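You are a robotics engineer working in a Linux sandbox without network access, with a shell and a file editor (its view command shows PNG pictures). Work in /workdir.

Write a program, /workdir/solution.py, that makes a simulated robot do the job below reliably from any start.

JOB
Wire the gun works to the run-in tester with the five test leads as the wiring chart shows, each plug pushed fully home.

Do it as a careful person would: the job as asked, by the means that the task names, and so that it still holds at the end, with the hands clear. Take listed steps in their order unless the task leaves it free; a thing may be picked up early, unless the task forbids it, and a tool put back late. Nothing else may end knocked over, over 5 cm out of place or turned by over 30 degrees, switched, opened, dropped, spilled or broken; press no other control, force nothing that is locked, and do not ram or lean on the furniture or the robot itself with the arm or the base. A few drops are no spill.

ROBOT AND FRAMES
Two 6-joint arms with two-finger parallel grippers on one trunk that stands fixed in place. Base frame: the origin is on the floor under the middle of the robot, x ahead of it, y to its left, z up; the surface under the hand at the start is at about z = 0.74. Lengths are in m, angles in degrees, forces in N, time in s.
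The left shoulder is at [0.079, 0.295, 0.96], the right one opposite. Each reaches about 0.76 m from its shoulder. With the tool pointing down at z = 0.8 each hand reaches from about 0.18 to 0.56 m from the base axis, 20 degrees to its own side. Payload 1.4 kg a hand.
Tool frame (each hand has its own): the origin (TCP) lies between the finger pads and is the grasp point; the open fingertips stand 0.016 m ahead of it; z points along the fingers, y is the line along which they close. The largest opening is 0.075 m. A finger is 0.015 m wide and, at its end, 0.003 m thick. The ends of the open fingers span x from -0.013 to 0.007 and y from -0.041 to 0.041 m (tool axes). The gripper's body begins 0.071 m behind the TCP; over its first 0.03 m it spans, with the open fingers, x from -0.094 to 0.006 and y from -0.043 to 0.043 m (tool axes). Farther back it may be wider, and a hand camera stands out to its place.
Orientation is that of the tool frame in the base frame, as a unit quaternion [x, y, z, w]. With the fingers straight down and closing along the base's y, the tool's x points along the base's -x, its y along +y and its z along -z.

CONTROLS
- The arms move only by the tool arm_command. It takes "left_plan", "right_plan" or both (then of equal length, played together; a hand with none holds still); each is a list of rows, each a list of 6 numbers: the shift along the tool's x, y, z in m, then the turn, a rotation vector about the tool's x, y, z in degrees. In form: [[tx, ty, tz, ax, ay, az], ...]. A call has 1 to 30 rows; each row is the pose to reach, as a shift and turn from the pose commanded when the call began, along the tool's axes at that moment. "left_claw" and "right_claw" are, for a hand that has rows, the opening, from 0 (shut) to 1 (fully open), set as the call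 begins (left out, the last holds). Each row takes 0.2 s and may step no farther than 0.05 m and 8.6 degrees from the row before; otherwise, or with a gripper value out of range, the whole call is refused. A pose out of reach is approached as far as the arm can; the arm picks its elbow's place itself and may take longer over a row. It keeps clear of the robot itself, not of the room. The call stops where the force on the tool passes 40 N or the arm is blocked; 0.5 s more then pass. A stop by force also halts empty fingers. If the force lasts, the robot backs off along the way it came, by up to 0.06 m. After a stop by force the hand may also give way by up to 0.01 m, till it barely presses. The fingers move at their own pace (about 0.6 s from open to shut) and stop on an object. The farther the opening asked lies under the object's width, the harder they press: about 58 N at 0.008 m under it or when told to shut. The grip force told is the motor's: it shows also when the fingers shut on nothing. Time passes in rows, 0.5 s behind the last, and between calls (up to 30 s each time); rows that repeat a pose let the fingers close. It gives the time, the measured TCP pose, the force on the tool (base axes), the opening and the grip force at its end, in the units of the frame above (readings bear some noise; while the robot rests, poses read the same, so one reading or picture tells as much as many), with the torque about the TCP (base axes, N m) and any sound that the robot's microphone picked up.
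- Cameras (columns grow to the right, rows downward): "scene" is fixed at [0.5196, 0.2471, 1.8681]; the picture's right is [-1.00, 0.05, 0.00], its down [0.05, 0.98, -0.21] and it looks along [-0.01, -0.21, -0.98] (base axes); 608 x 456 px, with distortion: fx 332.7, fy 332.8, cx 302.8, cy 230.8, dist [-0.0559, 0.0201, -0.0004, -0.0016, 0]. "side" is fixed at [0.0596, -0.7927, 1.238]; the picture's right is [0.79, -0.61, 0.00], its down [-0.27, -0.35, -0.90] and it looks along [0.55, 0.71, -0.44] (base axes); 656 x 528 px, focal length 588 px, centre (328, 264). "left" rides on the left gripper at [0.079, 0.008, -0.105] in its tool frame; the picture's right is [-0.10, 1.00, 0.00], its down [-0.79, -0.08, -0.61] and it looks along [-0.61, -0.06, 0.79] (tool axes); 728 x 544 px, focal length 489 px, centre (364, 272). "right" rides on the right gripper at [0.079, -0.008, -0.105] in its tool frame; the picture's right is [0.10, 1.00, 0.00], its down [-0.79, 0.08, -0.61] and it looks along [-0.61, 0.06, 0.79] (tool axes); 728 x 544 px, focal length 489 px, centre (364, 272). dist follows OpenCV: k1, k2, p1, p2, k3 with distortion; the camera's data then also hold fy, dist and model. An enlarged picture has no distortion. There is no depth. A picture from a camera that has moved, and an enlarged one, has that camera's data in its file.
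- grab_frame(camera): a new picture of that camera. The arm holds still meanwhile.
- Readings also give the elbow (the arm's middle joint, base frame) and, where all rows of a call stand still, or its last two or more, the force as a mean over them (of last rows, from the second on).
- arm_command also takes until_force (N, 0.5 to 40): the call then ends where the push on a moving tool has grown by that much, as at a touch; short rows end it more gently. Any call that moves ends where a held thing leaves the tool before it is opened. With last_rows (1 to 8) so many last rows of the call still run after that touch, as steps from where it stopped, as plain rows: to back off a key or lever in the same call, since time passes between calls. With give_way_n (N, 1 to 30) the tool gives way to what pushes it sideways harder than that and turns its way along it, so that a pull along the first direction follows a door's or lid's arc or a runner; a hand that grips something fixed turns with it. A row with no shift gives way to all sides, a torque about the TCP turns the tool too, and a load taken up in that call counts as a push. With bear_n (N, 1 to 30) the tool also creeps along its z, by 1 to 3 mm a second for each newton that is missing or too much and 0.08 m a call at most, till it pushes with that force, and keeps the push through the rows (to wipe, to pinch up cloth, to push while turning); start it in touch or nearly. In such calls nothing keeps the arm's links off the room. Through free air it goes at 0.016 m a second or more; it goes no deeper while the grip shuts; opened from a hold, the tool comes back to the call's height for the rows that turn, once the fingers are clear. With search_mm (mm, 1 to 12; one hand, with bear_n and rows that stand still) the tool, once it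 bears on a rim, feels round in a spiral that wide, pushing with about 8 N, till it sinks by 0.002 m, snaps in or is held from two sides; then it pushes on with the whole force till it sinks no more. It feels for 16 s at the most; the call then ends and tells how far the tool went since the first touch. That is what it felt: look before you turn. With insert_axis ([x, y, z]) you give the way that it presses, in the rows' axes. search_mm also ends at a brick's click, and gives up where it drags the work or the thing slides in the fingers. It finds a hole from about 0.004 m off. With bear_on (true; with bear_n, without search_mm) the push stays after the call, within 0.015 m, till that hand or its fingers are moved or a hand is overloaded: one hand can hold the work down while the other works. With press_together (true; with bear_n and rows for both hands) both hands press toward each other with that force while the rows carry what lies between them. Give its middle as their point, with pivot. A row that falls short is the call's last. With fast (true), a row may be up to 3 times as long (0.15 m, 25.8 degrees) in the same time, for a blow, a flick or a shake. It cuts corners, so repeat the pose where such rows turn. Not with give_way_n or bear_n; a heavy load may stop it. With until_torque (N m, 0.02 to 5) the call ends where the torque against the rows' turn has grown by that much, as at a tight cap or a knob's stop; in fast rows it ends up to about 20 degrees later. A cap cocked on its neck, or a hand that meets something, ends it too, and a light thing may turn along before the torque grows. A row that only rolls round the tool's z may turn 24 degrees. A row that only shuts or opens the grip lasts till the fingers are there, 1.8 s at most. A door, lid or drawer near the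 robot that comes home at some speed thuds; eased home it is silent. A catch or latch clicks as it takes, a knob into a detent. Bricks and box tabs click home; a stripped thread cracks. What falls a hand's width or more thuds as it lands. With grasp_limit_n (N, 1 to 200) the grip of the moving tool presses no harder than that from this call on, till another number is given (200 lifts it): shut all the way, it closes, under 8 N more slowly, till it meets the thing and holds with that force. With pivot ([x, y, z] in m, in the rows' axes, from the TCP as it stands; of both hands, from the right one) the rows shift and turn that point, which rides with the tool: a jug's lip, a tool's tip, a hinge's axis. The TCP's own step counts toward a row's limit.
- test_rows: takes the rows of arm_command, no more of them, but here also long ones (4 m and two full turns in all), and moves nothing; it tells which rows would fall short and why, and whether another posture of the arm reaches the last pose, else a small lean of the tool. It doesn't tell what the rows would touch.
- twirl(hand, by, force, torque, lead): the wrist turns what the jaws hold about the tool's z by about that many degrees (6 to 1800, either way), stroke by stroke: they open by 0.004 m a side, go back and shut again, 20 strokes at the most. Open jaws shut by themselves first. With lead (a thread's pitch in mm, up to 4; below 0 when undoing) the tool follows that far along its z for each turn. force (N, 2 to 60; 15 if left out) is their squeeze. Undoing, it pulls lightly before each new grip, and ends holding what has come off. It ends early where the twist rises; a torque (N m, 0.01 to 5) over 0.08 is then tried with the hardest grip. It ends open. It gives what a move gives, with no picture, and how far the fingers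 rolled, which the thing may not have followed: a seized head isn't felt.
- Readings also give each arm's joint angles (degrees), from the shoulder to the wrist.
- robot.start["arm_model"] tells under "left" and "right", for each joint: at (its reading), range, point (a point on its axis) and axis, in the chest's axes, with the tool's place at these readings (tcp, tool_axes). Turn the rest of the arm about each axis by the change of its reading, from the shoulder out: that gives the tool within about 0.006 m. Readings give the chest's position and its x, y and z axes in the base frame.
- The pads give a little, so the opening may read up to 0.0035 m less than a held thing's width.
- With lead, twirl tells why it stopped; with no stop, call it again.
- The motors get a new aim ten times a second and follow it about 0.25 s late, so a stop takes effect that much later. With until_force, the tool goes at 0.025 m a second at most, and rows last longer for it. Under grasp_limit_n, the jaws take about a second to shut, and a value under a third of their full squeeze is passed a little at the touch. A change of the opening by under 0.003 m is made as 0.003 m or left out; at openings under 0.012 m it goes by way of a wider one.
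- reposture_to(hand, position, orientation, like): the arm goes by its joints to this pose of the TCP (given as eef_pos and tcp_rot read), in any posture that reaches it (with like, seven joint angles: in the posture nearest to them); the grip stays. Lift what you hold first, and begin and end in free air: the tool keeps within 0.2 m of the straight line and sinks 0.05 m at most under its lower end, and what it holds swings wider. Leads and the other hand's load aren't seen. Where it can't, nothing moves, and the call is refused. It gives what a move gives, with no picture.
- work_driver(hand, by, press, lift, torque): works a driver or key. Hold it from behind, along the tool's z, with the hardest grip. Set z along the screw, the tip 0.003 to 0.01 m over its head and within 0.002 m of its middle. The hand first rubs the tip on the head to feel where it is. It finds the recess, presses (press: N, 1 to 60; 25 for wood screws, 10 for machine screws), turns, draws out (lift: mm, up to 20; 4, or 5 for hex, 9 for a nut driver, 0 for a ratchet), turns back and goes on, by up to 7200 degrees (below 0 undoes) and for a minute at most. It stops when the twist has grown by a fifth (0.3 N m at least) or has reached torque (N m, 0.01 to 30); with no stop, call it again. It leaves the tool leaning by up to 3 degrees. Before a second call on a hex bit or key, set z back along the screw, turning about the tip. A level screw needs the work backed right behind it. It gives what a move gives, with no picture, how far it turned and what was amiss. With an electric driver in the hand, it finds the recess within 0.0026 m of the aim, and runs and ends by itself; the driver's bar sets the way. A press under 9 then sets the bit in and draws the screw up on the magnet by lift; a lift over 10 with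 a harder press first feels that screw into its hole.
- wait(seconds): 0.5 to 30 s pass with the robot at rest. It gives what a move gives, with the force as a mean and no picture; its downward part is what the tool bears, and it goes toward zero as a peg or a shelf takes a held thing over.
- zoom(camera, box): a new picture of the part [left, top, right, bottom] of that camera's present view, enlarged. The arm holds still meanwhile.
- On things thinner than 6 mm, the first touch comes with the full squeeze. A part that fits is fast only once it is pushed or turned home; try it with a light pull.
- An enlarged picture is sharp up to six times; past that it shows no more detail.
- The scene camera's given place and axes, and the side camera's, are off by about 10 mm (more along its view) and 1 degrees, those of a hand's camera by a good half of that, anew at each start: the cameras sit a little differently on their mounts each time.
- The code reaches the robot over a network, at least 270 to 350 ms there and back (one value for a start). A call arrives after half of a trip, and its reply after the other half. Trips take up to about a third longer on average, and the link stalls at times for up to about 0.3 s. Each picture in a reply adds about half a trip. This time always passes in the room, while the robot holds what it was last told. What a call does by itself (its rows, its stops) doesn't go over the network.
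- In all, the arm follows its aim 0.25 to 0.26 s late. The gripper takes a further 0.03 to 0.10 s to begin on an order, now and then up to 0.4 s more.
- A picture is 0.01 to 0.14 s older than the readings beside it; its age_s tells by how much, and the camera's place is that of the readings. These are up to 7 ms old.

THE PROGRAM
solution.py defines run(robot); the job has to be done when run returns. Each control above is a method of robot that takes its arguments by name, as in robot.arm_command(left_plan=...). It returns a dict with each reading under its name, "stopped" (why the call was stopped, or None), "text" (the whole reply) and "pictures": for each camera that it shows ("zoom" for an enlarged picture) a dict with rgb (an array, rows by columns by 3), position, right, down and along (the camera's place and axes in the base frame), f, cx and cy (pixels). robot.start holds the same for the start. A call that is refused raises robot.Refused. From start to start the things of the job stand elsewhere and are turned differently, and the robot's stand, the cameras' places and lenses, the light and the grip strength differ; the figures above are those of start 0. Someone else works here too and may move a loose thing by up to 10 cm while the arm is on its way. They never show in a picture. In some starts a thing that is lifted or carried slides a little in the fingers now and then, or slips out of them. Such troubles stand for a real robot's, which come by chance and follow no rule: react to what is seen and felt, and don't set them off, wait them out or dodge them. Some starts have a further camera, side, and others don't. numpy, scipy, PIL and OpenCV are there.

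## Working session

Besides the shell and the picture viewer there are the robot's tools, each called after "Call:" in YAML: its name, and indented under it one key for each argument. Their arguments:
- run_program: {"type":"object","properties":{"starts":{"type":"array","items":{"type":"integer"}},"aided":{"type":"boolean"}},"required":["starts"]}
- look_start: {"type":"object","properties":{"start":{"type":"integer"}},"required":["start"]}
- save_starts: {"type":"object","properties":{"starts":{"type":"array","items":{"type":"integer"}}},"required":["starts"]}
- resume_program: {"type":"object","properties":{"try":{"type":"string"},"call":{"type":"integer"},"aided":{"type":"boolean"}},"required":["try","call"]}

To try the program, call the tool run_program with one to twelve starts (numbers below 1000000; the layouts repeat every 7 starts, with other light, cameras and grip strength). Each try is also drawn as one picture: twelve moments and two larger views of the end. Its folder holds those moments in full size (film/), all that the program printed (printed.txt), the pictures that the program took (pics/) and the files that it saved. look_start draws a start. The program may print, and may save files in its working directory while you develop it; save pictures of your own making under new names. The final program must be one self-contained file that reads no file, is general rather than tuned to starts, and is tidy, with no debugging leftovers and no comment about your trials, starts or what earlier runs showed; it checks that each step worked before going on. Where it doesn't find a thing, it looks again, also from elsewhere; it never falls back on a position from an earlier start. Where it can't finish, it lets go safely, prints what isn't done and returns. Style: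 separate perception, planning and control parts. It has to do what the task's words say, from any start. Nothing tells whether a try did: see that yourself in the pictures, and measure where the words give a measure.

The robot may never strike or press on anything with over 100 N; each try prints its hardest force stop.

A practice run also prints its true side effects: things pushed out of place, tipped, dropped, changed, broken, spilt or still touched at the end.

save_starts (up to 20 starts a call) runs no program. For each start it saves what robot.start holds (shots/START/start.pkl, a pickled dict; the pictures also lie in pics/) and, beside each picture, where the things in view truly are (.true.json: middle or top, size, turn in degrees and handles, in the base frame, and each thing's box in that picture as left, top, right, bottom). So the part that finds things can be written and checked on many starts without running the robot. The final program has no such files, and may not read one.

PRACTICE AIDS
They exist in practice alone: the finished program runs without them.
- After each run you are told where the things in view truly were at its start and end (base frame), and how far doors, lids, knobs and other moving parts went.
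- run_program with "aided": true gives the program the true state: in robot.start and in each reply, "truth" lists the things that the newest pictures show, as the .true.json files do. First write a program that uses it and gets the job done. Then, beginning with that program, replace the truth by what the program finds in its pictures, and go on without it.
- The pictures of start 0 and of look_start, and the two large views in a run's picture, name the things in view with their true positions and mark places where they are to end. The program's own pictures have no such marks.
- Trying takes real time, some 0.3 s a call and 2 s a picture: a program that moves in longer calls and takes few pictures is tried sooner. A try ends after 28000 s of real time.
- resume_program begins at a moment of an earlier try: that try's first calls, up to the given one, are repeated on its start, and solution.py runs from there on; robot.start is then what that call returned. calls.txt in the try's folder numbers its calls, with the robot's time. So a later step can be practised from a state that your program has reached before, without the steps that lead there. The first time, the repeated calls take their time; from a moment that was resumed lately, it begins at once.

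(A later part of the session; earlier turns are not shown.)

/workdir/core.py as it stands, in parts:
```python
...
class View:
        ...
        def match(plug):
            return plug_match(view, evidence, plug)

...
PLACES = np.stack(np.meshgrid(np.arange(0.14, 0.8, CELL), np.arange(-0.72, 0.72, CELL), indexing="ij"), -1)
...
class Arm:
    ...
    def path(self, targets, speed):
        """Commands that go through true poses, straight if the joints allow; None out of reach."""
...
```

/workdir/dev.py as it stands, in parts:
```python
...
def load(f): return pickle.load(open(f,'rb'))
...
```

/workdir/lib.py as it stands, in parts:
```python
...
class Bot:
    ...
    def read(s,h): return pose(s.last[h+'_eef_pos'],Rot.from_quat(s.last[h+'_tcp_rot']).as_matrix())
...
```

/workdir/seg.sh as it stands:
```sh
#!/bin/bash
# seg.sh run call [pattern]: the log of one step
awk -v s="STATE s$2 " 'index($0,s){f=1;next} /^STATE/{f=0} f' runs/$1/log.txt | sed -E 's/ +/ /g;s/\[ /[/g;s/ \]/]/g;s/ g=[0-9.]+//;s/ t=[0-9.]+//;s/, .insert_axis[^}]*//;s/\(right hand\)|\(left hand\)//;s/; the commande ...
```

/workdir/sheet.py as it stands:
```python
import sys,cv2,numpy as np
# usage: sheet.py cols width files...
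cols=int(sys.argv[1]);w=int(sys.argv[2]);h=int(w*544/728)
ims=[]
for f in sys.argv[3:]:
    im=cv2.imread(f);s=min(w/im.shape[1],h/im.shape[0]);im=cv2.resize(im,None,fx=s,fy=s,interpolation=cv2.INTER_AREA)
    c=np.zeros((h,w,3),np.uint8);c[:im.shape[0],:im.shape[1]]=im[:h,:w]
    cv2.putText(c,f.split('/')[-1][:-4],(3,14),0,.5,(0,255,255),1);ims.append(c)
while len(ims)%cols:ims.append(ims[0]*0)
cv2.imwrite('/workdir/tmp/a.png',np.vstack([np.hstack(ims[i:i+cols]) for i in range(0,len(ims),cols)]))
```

```bash
cd /workdir && python3 sheet.py 3 420 runs/020_start4/p{333,334,377,380}.jpg runs/020_start3/p{047,265}.jpg; W=200 ./seg.sh 020_start4 426 | tail -42 | head -22
```

```text
 c447 picture 152
 > panel 141 [-0.3 1.9 -1.2 0.2 0.4 0.2]
 > entered [6.4 -0.2 -0.2 0.3 -0.4 0.2]
 c448 l n=9 [.444 -.191 .781] [-0.2 29.1 -18.2] e=[-75.9 -19.1 -51.7 5.9 15.6 -11.5] F=[-17.9 5.6 2.3] gap=0.013 {'bear_n': 13.0}
 > pressed 13.0 [12.7 4.3 -3.8 1.9 2.3 -0.4]
 c449 l n=8 [0.446 -.194 .784] [-0.6 26.5 -17.] e=[-106.5 -32.5 -70.5 8.9 23.5 -17.2] F=[-7.3 6.2 -1.] gap=0.013 {'bear_n': 17.0} || stopped in row 8 : the arm was blocked
 > pressed 17.0 [13.5 0.5 -2.1 3.1 4.7 -1.6]
 c451 l n=22 [.438 -.195 0.78] [-0.9 24.7 -16.] e=[-144. -47.5 -85.8 7.3 24.2 -19.] F=[-4.5 -0.3 2.9] gap=0.013 {'bear_n': 21.0} || left hand out of reach, approached as far as the arm can: row 1 (row
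 > pressed 21.0 [5.2 -0.5 -8.1 4.1 6.4 -2.4]
 c452 l n=8 [.436 -0.195 .779] [-1. 24.4 -16.] e=[-167.3 -62.6 -104.8 8.4 28.5 -23.2] F=[-4.8 0.5 1.] gap=0.013 {'bear_n': 25.0} || left hand out of reach, approached as far as the arm can: row 1 (row
 > pressed 25.0 [3.5 -0.5 -8.7 4.1 6.7 -2.6]
 c453 l n=9 [0.275 -.165 .768] [-14. 0.2 -11.8] e=[-174.8 25.7 -19.1 8.2 24.9 -20.3] F=[2.4 -2.9 0.3] gap=0.013 
 c454 l n=10 [.294 -.186 0.77] [-14.7 -0.1 -12.8] e=[-153.8 6.3 -16.6 7.4 25.2 -21.1] F=[-5.1 6.2 3.7] gap=0.013 || left hand out of reach, approached as far as the arm can: row 3 (row 3: the arm can'
 c455 l n=2 [.294 -.186 .760] [-14.7 -0.4 -12.7] e=[-153.5 5.9 -26.4 7.5 25.4 -21.1] F=[-1.2 0.8 0.8] gap=0.028 
 c456 l n=9 [.295 -.186 0.759] [-14.6 -0.5 -12.6] e=[-152.2 6.5 -27.6 7.6 25.6 -21.] F=[-1.8 2.7 1.5] gap=0.028 || left hand out of reach, approached as far as the arm can: row 1 (row 1: the arm can't
 c457 l n=8 [.188 -.135 .831] [-25.8 -22.6 -13.4] e=[-85.1 51.1 22.3 6.8 20.7 -16.3] F=[7.1 -11.3 -1.] gap=0.028 || left hand out of reach, approached as far as the arm can: row 6 (row 6: joint 4 at i
 c458 picture 153
 > panel 0 [0. 0. 0. 0. 0. 0.]
PRINT Trying again, as the gun works cannot be made out.
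 c459 l n=2 [.189 -.134 .830] [-25.6 -22.7 -13.3] e=[0.3 0.7 -0.9 0.2 0.1 0.1] F=[1.6 -2.9 -0.8] gap=0.028 
 c460 l n=3 [.182 -.134 .847] [-26.1 -22.3 -13.5] e=[12.5 0.2 -22.9 -0.4 -0.2 -0.5] F=[-4.7 9.4 -0.9] gap=0.028 || left hand out of reach, approached as far as the arm can: row 1 (row 1: the arm would
 c461 l n=18 [.254 0.418 .936] [0.3 -9.8 -0.5] e=[-5. -1.7 -3.2 -0.5 -0.2 0.4] F=[-1.7 -1.2 -0.7] gap=.074 
```

View /workdir/tmp/a.png

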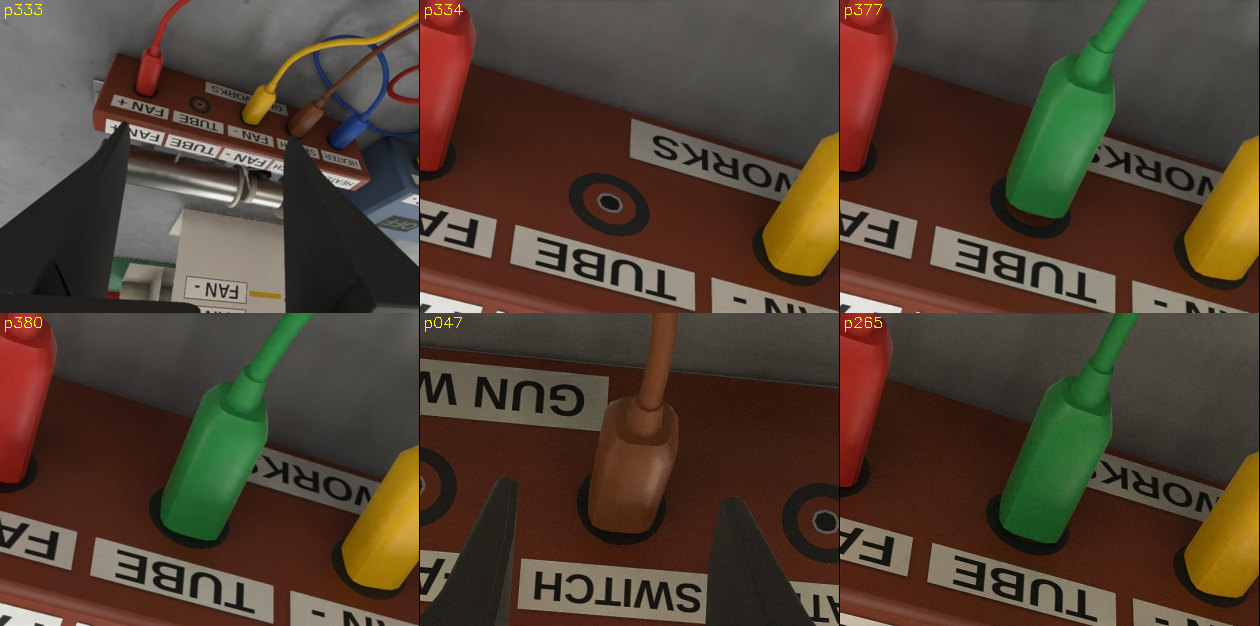

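```bash
cd /workdir && python3 - <<'E'
import sys;sys.path.insert(0,'.')
from dev import *
for run,c in (('020_start0',507),('020_start1',498),('020_start1',525),('020_start2',867),('020_start3',133)):
    n,st,a,m=load(f'runs/{run}/s{c}.state');top=m['top']
    print(run,c,[round(PLACES[top[:,j].argmax(),j,0],3) for j in range(100,640,60)], PLACES[top>0][:,1].min().round(3),PLACES[top>0][:,1].max().round(3),PLACES[top>0][:,0].max().round(3))
E
python3 sheet.py 2 780 runs/020_start0/map0507*.png runs/020_start1/map0525*.png runs/020_start2/map0867*.png runs/020_start0/map0359*.png
```

```text
020_start0 507 [np.float64(0.208), np.float64(0.208), np.float64(0.208), np.float64(0.208), np.float64(0.208), np.float64(0.208), np.float64(0.208), np.float64(0.208), np.float64(0.208)] -0.598 0.642 0.798
020_start1 498 [np.float64(0.214), np.float64(0.212), np.float64(0.21), np.float64(0.21), np.float64(0.21), np.float64(0.21), np.float64(0.21), np.float64(0.21), np.float64(0.21)] -0.598 0.644 0.798
020_start1 525 [np.float64(0.212), np.float64(0.21), np.float64(0.21), np.float64(0.21), np.float64(0.21), np.float64(0.21), np.float64(0.21), np.float64(0.21), np.float64(0.21)] -0.598 0.644 0.798
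020_start2 867 [np.float64(0.202), np.float64(0.202), np.float64(0.202), np.float64(0.202), np.float64(0.202), np.float64(0.202), np.float64(0.202), np.float64(0.202), np.float64(0.202)] -0.608 0.636 0.798
020_start3 133 [np.float64(0.208), np.float64(0.208), np.float64(0.208), np.float64(0.208), np.float64(0.208), np.float64(0.208), np.float64(0.208), np.float64(0.208), np.float64(0.21)] -0.602 0.636 0.798
```

View /workdir/tmp/a.png

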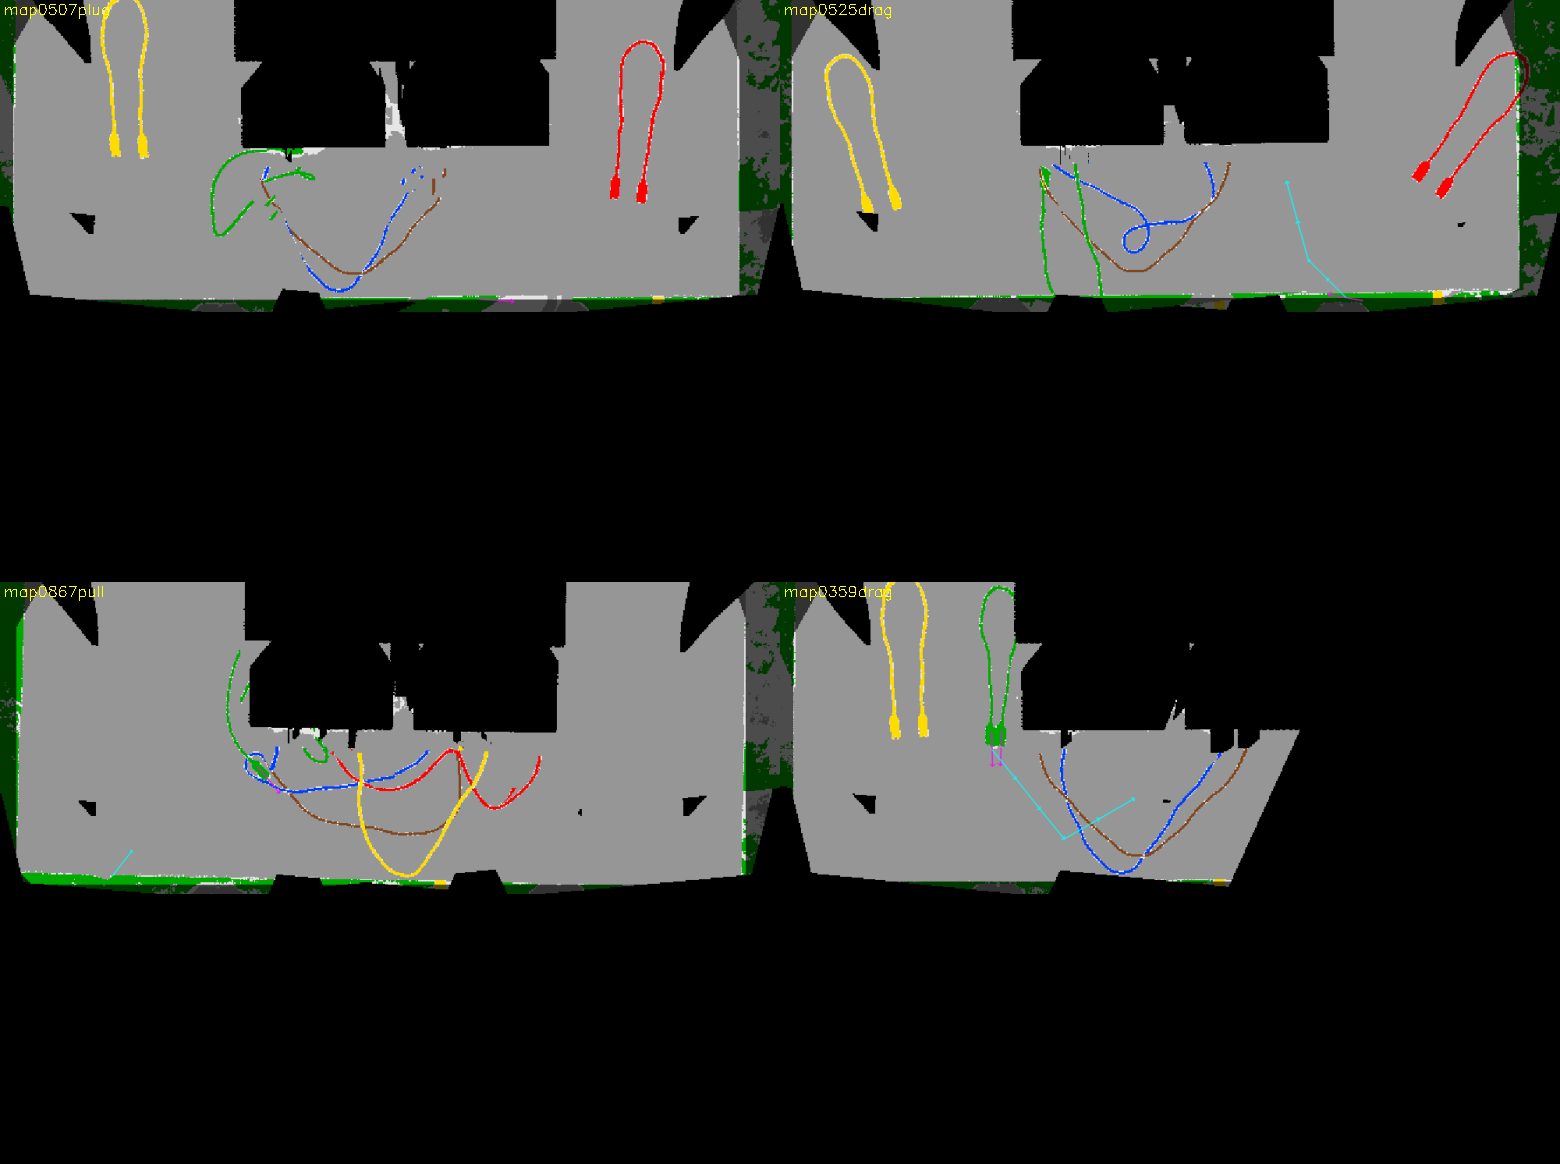

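```bash
cd /workdir && cat > tmp/bl2.py <<'E'
import re,glob,numpy as np,collections
cnt=collections.Counter();ex={}
for f in sorted(glob.glob('runs/020_start*/log.txt')):
    L=open(f).read().split('\n');step=''
    for i,l in enumerate(L):
        if l.startswith('STEP'): step=l.split()[1]
        m=re.search(r'c(\d+) t=\S+ (\w) n=(\d+) \[([^]]*)\] \[([^]]*)\] e=\[([^]]*)\] F=\[([^]]*)\] gap=(\S+)',l)
        if not m or 'bear_n' in l or 'entered' in L[min(i+3,len(L)-1)]: continue
        e=np.array(m.group(6).split(),float);size=np.linalg.norm(e*[1,1,1,8.7,8.7,8.7])
        st=re.search(r'stopped in row \d+[^:]*: (.{25})',l)
        key=(step,'until' in l,st.group(1) if st else 'reach' if 'out of reach' in l else 'ok',size>20,float(m.group(8))<0.02)
        if key[2]!='ok' or key[3]: cnt[key]+=1;ex.setdefault(key,[]).append(f[14]+':'+m.group(1))
for k in sorted(cnt): print(cnt[k],k,ex[k][:5])
E
python3 tmp/bl2.py
```

```text
13 ('drag', False, 'ok', np.True_, False) ['0:344', '0:345', '0:346', '0:348', '5:894']
6 ('drag', False, 'ok', np.True_, True) ['0:284', '0:347', '2:413', '5:890', '6:1274']
4 ('drag', False, 'reach', np.False_, False) ['0:281', '0:282', '5:528', '5:529']
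3 ('drag', False, 'reach', np.True_, False) ['0:283', '1:526', '5:530']
1 ('drag', False, 'the force on the tool pas', np.True_, False) ['6:1282']
3 ('drag', True, 'ok', np.True_, True) ['6:1275', '6:1302', '6:1455']
2 ('drag', True, 'the force on the tool cha', np.False_, True) ['5:236', '6:164']
4 ('drag', True, 'the force on the tool cha', np.True_, True) ['0:414', '0:436', '4:786', '5:887']
16 ('plug_in', False, 'ok', np.True_, False) ['0:510', '0:545', '0:919', '0:920', '1:501']
37 ('plug_in', False, 'ok', np.True_, True) ['0:190', '0:745', '0:867', '1:214', '2:275']
5 ('plug_in', False, 'reach', np.True_, False) ['1:734', '4:456', '4:457', '4:460', '4:590']
1 ('plug_in', False, 'reach', np.True_, True) ['4:454']
1 ('plug_in', False, 'the held thing left the t', np.True_, True) ['0:155']
26 ('pull', False, 'ok', np.True_, False) ['0:1079', '0:1345', '0:1380', '0:1389', '0:1390']
8 ('pull', False, 'ok', np.True_, True) ['0:1381', '0:1386', '1:893', '1:935', '1:1378']
2 ('pull', False, 'reach', np.False_, True) ['2:1083', '6:606']
2 ('pull', False, 'reach', np.True_, True) ['6:607', '6:608']
1 ('pull', False, 'the force on the tool pas', np.True_, False) ['0:1388']
16 ('pull', True, 'the force on the tool cha', np.True_, True) ['0:991', '0:1033', '0:1074', '0:1340', '0:1427']
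```

```bash
cd /workdir && cat > cl.sh <<'E'
#!/bin/bash
# cl.sh run from to : log lines by call number
awk -v a=$2 -v b=$3 '{if(match($1,/^c[0-9]+$/))c=substr($1,2)+0} c>=a&&c<=b' runs/$1/log.txt | grep -v ' picture ' | sed -E 's/ +/ /g;s/\[ /[/g;s/ \]/]/g;s/ g=[0-9.]+//;s/ t=[0-9.]+//;s/\(right hand\)|\(left hand\)//;s/; the commanded pose is now the measured one//;s/0\.([0-9]{3})[0-9]/.\1/g;s/(left|right) hand out of reach, approached as far as the arm can/REACH/' | cut -c1-${W:-200}
E
chmod +x cl.sh; ./cl.sh 020_start0 279 286; ./cl.sh 020_start0 341 349; ./cl.sh 020_start0 152 157; ./cl.sh 020_start0 188 191;  ./cl.sh 020_start0 412 415; ./cl.sh 020_start6 1272 1283
```

```text
 > zoom 0.79 [0.1 -0.3 -0.3 87.9 1.6 -2.6]
 c280 r n=5 [.239 -.383 .758] [20.7 2.7 0.1] e=[-4.2 -2.3 2.7 -0.5 0. 0.] F=[-1.4 -0.2 -0.4] gap=.027 
 c281 r n=3 [.239 -.383 .758] [20.7 2.7 0.1] e=[-3.7 -3.8 7.8 -0.5 0.4 0.5] F=[-0.1 -1.2 0.1] gap=.027 || REACH: row 2 (row 2: the arm would meet the robot's body; short by 0.005 m and 1.0 degrees)
 c282 r n=3 [0.24 -.383 .758] [20.7 2.7 0.1] e=[-3.2 -5. 11.8 -0.5 0.6 0.8] F=[-0.8 -1.3 -0.4] gap=.027 || REACH: row 2 (row 2: the arm would meet the robot's body; short by 0.004 m and 0.0 degrees)
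 c283 r n=3 [0.24 -.383 .758] [20.7 2.7 0.1] e=[-2.6 -6.2 15.7 -0.5 0.9 1.2] F=[-0.6 -0.7 0.4] gap=.027 || REACH: row 2 (row 2: the arm would meet the robot's body; short by 0.004 m and 0.0 degrees)
 c284 r n=2 [.239 -.382 .757] [20.7 2.6 0.2] e=[-2.7 -5.3 15.1 -0.4 1. 1.2] F=[-0.3 -0.7 0.] gap=.013 
 > grasp [0.1 -0.8 -4.6 88.1 2.1 -2.7]
 c286 r n=28 [.328 -.098 .795] [-73.2 0.8 -0.5] e=[-5.9 -3.4 12.7 -0.1 0.5 1.] F=[-1.7 -0.6 -0.9] gap=.012 {'until_force': 14.0}
 c341 l n=3 [.445 0.308 .782] [1.5 2.7 -0.4] e=[-2.5 -0.3 3.9 -0.5 0.2 -0.] F=[-0.7 -0.3 0.9] gap=.028 
 > zoom 0.92 [-0.8 0.1 -2.5 0.6 1.4 -0.]
 c343 l n=4 [.448 .308 .765] [1.5 3. -0.1] e=[-3.8 -0.8 10.9 -0.6 0.3 -0.2] F=[-3. -0.4 4.1] gap=.028 
 c344 l n=3 [.448 .308 .764] [1.5 2.7 -0.2] e=[-4.7 -0.8 24. -0.8 0.5 -0.2] F=[-5.7 0.6 11.1] gap=.028 
 c345 l n=3 [0.449 .308 .763] [1.5 2.8 -0.2] e=[-4.8 -0.9 33.8 -0.9 0.6 -0.3] F=[-2.2 0.3 14.3] gap=.028 
 c346 l n=3 [.448 .308 .762] [1.5 2.8 -0.2] e=[-5. -0.6 42.8 -1.1 0.7 -0.3] F=[-3.9 1.6 19.4] gap=.027 
 c347 l n=2 [.455 .310 .762] [1.6 4.2 0.5] e=[1.4 1.5 43. -0.3 -0.6 -0.2] F=[-3.6 0.4 17.7] gap=0.0 
 > grasp [6.2 1.8 -11.1 1.1 0.1 -0.]
PRINT Trying again, as the green plug is not properly between the fingers.
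 c348 l n=2 [.454 .311 .766] [1.5 4.2 0.8] e=[1. 3. 46.9 -0. -0.6 -0.1] F=[1.7 0.2 2.1] gap=.028 
 c349 l n=4 [.449 0.311 .804] [1.5 3.2 0.8] e=[-5.4 -0.7 -2. -0.1 1. -0.1] F=[0.2 -0.1 -1.] gap=.028 
 > zoom 0.58 [0.4 -0.1 0.8 2.4 -0.4 -0.1]
 c153 l n=2 [.387 .128 .753] [-97.4 33. -0.9] e=[-2.9 1.3 2.7 0.5 0.4 -0.2] F=[-1.9 0.5 1.4] gap=.013 
 > grasp [0.2 3.1 1. 1.3 -2.1 -0.1]
 > zoom 0.24 [0. -0.1 -0.3 0.1 0.9 -0.3]
 c155 l n=22 [.384 .128 .854] [-95.9 32.9 -1.3] e=[3.6 196.5 57.8 1.4 -4.4 -96.4] F=[-0.6 -0.2 -0.1] gap=0.0 || stopped in row 5 : the held thing left the tool
PRINT Trying again, as the left hand was stopped on its way.
 c156 l n=2 [.384 .128 .854] [-95.9 32.9 -1.3] e=[0. 0.2 0.1 0. 0. 0.] F=[0.2 -0.2 0.6] gap=.028 
 c157 l n=4 [.366 .128 .893] [-96. 33.1 -1.2] e=[1.4 -1.2 -1.1 -0.3 -0.2 -0.3] F=[1.5 0. -0.4] gap=.028 
 > panel 136 [-1.7 2.3 -1. 0.2 0.3 0.1]
 > entered [11.2 0.3 -0.7 0.3 -0.7 0.7]
 c189 l n=10 [.445 -.059 .782] [0.4 28.9 2.2] e=[-62.6 0.3 -48.5 7.2 16.7 -7.6] F=[-18.2 3.3 0.4] gap=.012 {'bear_n': 13.0, 'insert_axis': [-.750912750435863, -.0735206549847944, .657366332965614]} ||
 > pressed 13.0 heard: snap [15.9 5.3 -3.4 2.1 2. 0.3]
 c190 l n=6 [.447 -0.062 .783] [0.2 29.4 1.7] e=[12.4 0.4 1.6 1.7 1.4 -0.4] F=[-2.4 -1.8 3.1] gap=.012 
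 c191 l n=2 [.446 -.062 0.783] [0.3 30.5 0.5] e=[10.4 -0.7 0.9 0.5 0.3 -0.3] F=[-6.7 6.2 0.7] gap=.012 
 c412 l n=3 [.556 .416 .753] [-86.1 3. -0.] e=[0.3 -0.2 2.6 -0.9 -0.2 0.2] F=[-2.3 -0.1 1.7] gap=.027 
 c413 l n=2 [0.558 .417 .753] [-86.2 2.5 0.5] e=[2.1 0.3 2.9 -0.3 -0.7 0.1] F=[2. -0.1 1.3] gap=.012 
 > grasp [-1.2 2.3 -0.2 4.1 -1. -0.1]
 c414 l n=11 [.547 .412 .773] [-83.7 3.9 -0.4] e=[37. -137.7 -5.7 -0.8 0.4 -0.5] F=[-11.9 -2.6 0.6] gap=.012 {'until_force': 14.0} || stopped in row 5 : the force on the tool changed by as much as was
PRINT Trying again, as the left hand was stopped on its way.
 c415 l n=3 [.546 .411 .769] [-83.7 4.1 -0.4] e=[-0.9 -1.1 -0.4 -0.2 0.4 -0.] F=[-1.9 -0.5 -0.1] gap=.012 
 c1272 l n=3 [.339 -.084 0.758] [-131.3 2.8 0.2] e=[-2.7 -5.1 18.4 -1. -0.4 0.1] F=[-2.6 2.7 6.2] gap=.027 
 c1273 l n=3 [.339 -.084 .756] [-131.4 2.9 0.5] e=[-2.2 -7.3 22.6 -1.2 -0.8 0.2] F=[1.3 -3. 8.7] gap=.027 
 c1274 l n=2 [.342 -.087 .756] [-131.9 3.1 1.7] e=[1.5 -10.3 22.5 -2.3 -1.6 -0.2] F=[0.2 -1. 7.7] gap=.012 
 > grasp [2. 7.1 -5. 90.4 -1.9 2.2]
 c1275 l n=16 [.290 -.026 .793] [-108. 10.3 7.7] e=[25.6 -32.1 9.3 -7.6 -5.9 -0.3] F=[5.7 -4.3 -1.1] gap=.012 {'until_force': 14.0}
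 c1276 l n=4 [.290 -.027 .771] [-108.5 5. 1.1] e=[-1.5 0.8 -1.1 -0.6 -1.1 0.] F=[2.3 -1.3 1.6] gap=.012 
 c1277 l n=3 [.290 -.029 0.76] [-108.8 4.7 0.4] e=[-0.8 0.5 2. -0. -0.4 -0.] F=[0.8 -0.3 1.] gap=.012 
 c1278 l n=2 [.292 -.030 .760] [-108.9 4.9 0.8] e=[1.4 -1.2 2.2 -0.3 -0.7 -0.1] F=[3. -2.4 2.4] gap=.024 
 c1279 l n=4 [.294 -.028 .805] [-109.2 3.5 -0.7] e=[2.8 3.1 -10. 1.8 0.9 -0.2] F=[3.4 -2.6 -2.6] gap=.025 
 c1280 l n=16 [.305 .001 .872] [-27.7 4.6 8.7] e=[49.9 11.1 -16.4 5.5 -8.4 2.3] F=[15.1 -2.2 -7.1] gap=.036 
 c1282 l n=12 [0.364 .020 .904] [-16.7 23.2 -13.1] e=[108.4 -401.6 -30. -17.8 -30.4 -12.6] F=[-4.3 1.9 1.] gap=.044 || stopped in row 6 : the force on the tool passed its limit at 50 N (the readings a
PRINT Beginning anew, as the left hand was stopped on its way.
 c1283 l n=2 [.338 .043 .896] [-16.4 15.4 -8.8] e=[-26.3 22. -9.2 6.2 6.2 -1.3] F=[-1. 0.1 -1.4] gap=.044 
```

```bash
cd /workdir && ./cl.sh 020_start0 508 512; ./cl.sh 020_start1 500 502; ./cl.sh 020_start0 1078 1080; ./cl.sh 020_start5 886 895; grep -n '^51[0-1] \|^ *51[01]' runs/020_start0/calls.txt | cut -c1-400
```

```text
 c508 r n=11 [.271 -.457 .943] [1. -0.1 -0.3] e=[1.9 2.2 -6.7 -0.3 -0. 0.8] F=[-0.2 0.8 -1.8] gap=.074 
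 c510 l n=21 [.207 -.148 0.863] [-91.7 32.8 0.5] e=[-1.7 4.9 54.1 0.1 -0.4 1.2] F=[-0.4 -0.5 1.] gap=0.05 
PRINT Trying again, as the green plug is no longer where it was.
 c512 l n=2 [.206 -0.148 .862] [-92. 32.6 0.5] e=[-1.2 0.9 -0.6 0.3 -0. -0.3] F=[-0.1 2.4 -0.2] gap=.028 
 c501 l n=21 [.209 -.003 .858] [-88.9 32.9 0.3] e=[-0.9 -0.4 50.1 0. -0.3 0.5] F=[0.2 1.1 -0.4] gap=.049 
PRINT Trying again, as the green plug is no longer where it was.
 c1078 l n=2 [.340 .035 .756] [-69.1 2.6 -0.2] e=[-1.6 2.9 7.6 1.2 0.2 0.3] F=[0.3 0.1 5.4] gap=.027 
 c1079 l n=4 [.335 .041 .805] [-69.1 0.4 -0.7] e=[-6.3 4.7 -6. 1.8 1.3 -0.2] F=[-0.1 0.6 -0.7] gap=.027 
 c1080 l n=16 [.258 .416 .941] [0.2 -9.2 -0.1] e=[-0.9 -3.1 1.1 -0.2 -0.9 0.3] F=[-2.4 -1.1 -0.8] gap=0.075 
 c886 l n=2 [.378 -.062 .755] [-148.8 3. -0.1] e=[-3.5 2.5 0.8 0.2 0.4 0.] F=[-0.6 1.2 0.4] gap=.012 
 > grasp [-0.2 -0.2 -0. -1.6 -0.3 0.1]
 c887 l n=27 [.358 .144 .792] [-142.4 4.2 13.6] e=[-43.4 -265.1 15.3 -8.9 -11.1 -43.2] F=[2.1 -3. -1.7] gap=.012 {'until_force': 14.0} || stopped in row 16 : the force on the tool changed by as much a
PRINT Trying again, as the left hand was stopped on its way.
 c888 l n=4 [.358 .148 .770] [-142.2 2.5 -0.5] e=[-0.8 4.4 -1.4 0.2 0.2 0.5] F=[-0.8 -0.5 0.8] gap=.012 
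 c889 l n=3 [.357 .145 .756] [-142.4 2.6 -1.1] e=[-3.8 7.6 -2.1 1.1 0.8 0.8] F=[-0.6 0.5 1.3] gap=.012 
 c890 l n=3 [.358 .144 .756] [-142.6 2.4 -0.7] e=[-4.4 9.5 -2.7 1.8 1. 1.] F=[1.3 -0.5 1.4] gap=.012 
 c891 l n=2 [.362 .141 .757] [-142.6 2.2 -0.] e=[-1.2 6.9 -1.6 1.3 0.5 1.] F=[1. -2.2 1.] gap=.027 
 c892 l n=4 [.363 .141 .805] [-142.5 2.2 -0.2] e=[1.2 -2.1 -6.2 -0.1 0.1 0.1] F=[0.9 -3.1 -3.] gap=.027 
 c894 l n=24 [.249 .424 .952] [0.3 -11.5 3.3] e=[-9.9 4.4 12.3 3.1 1.1 0.8] F=[-0.3 -0.1 -0.8] gap=.075 
510:510 895.6 s arm_command
511:511 896.0 s grab_frame
```

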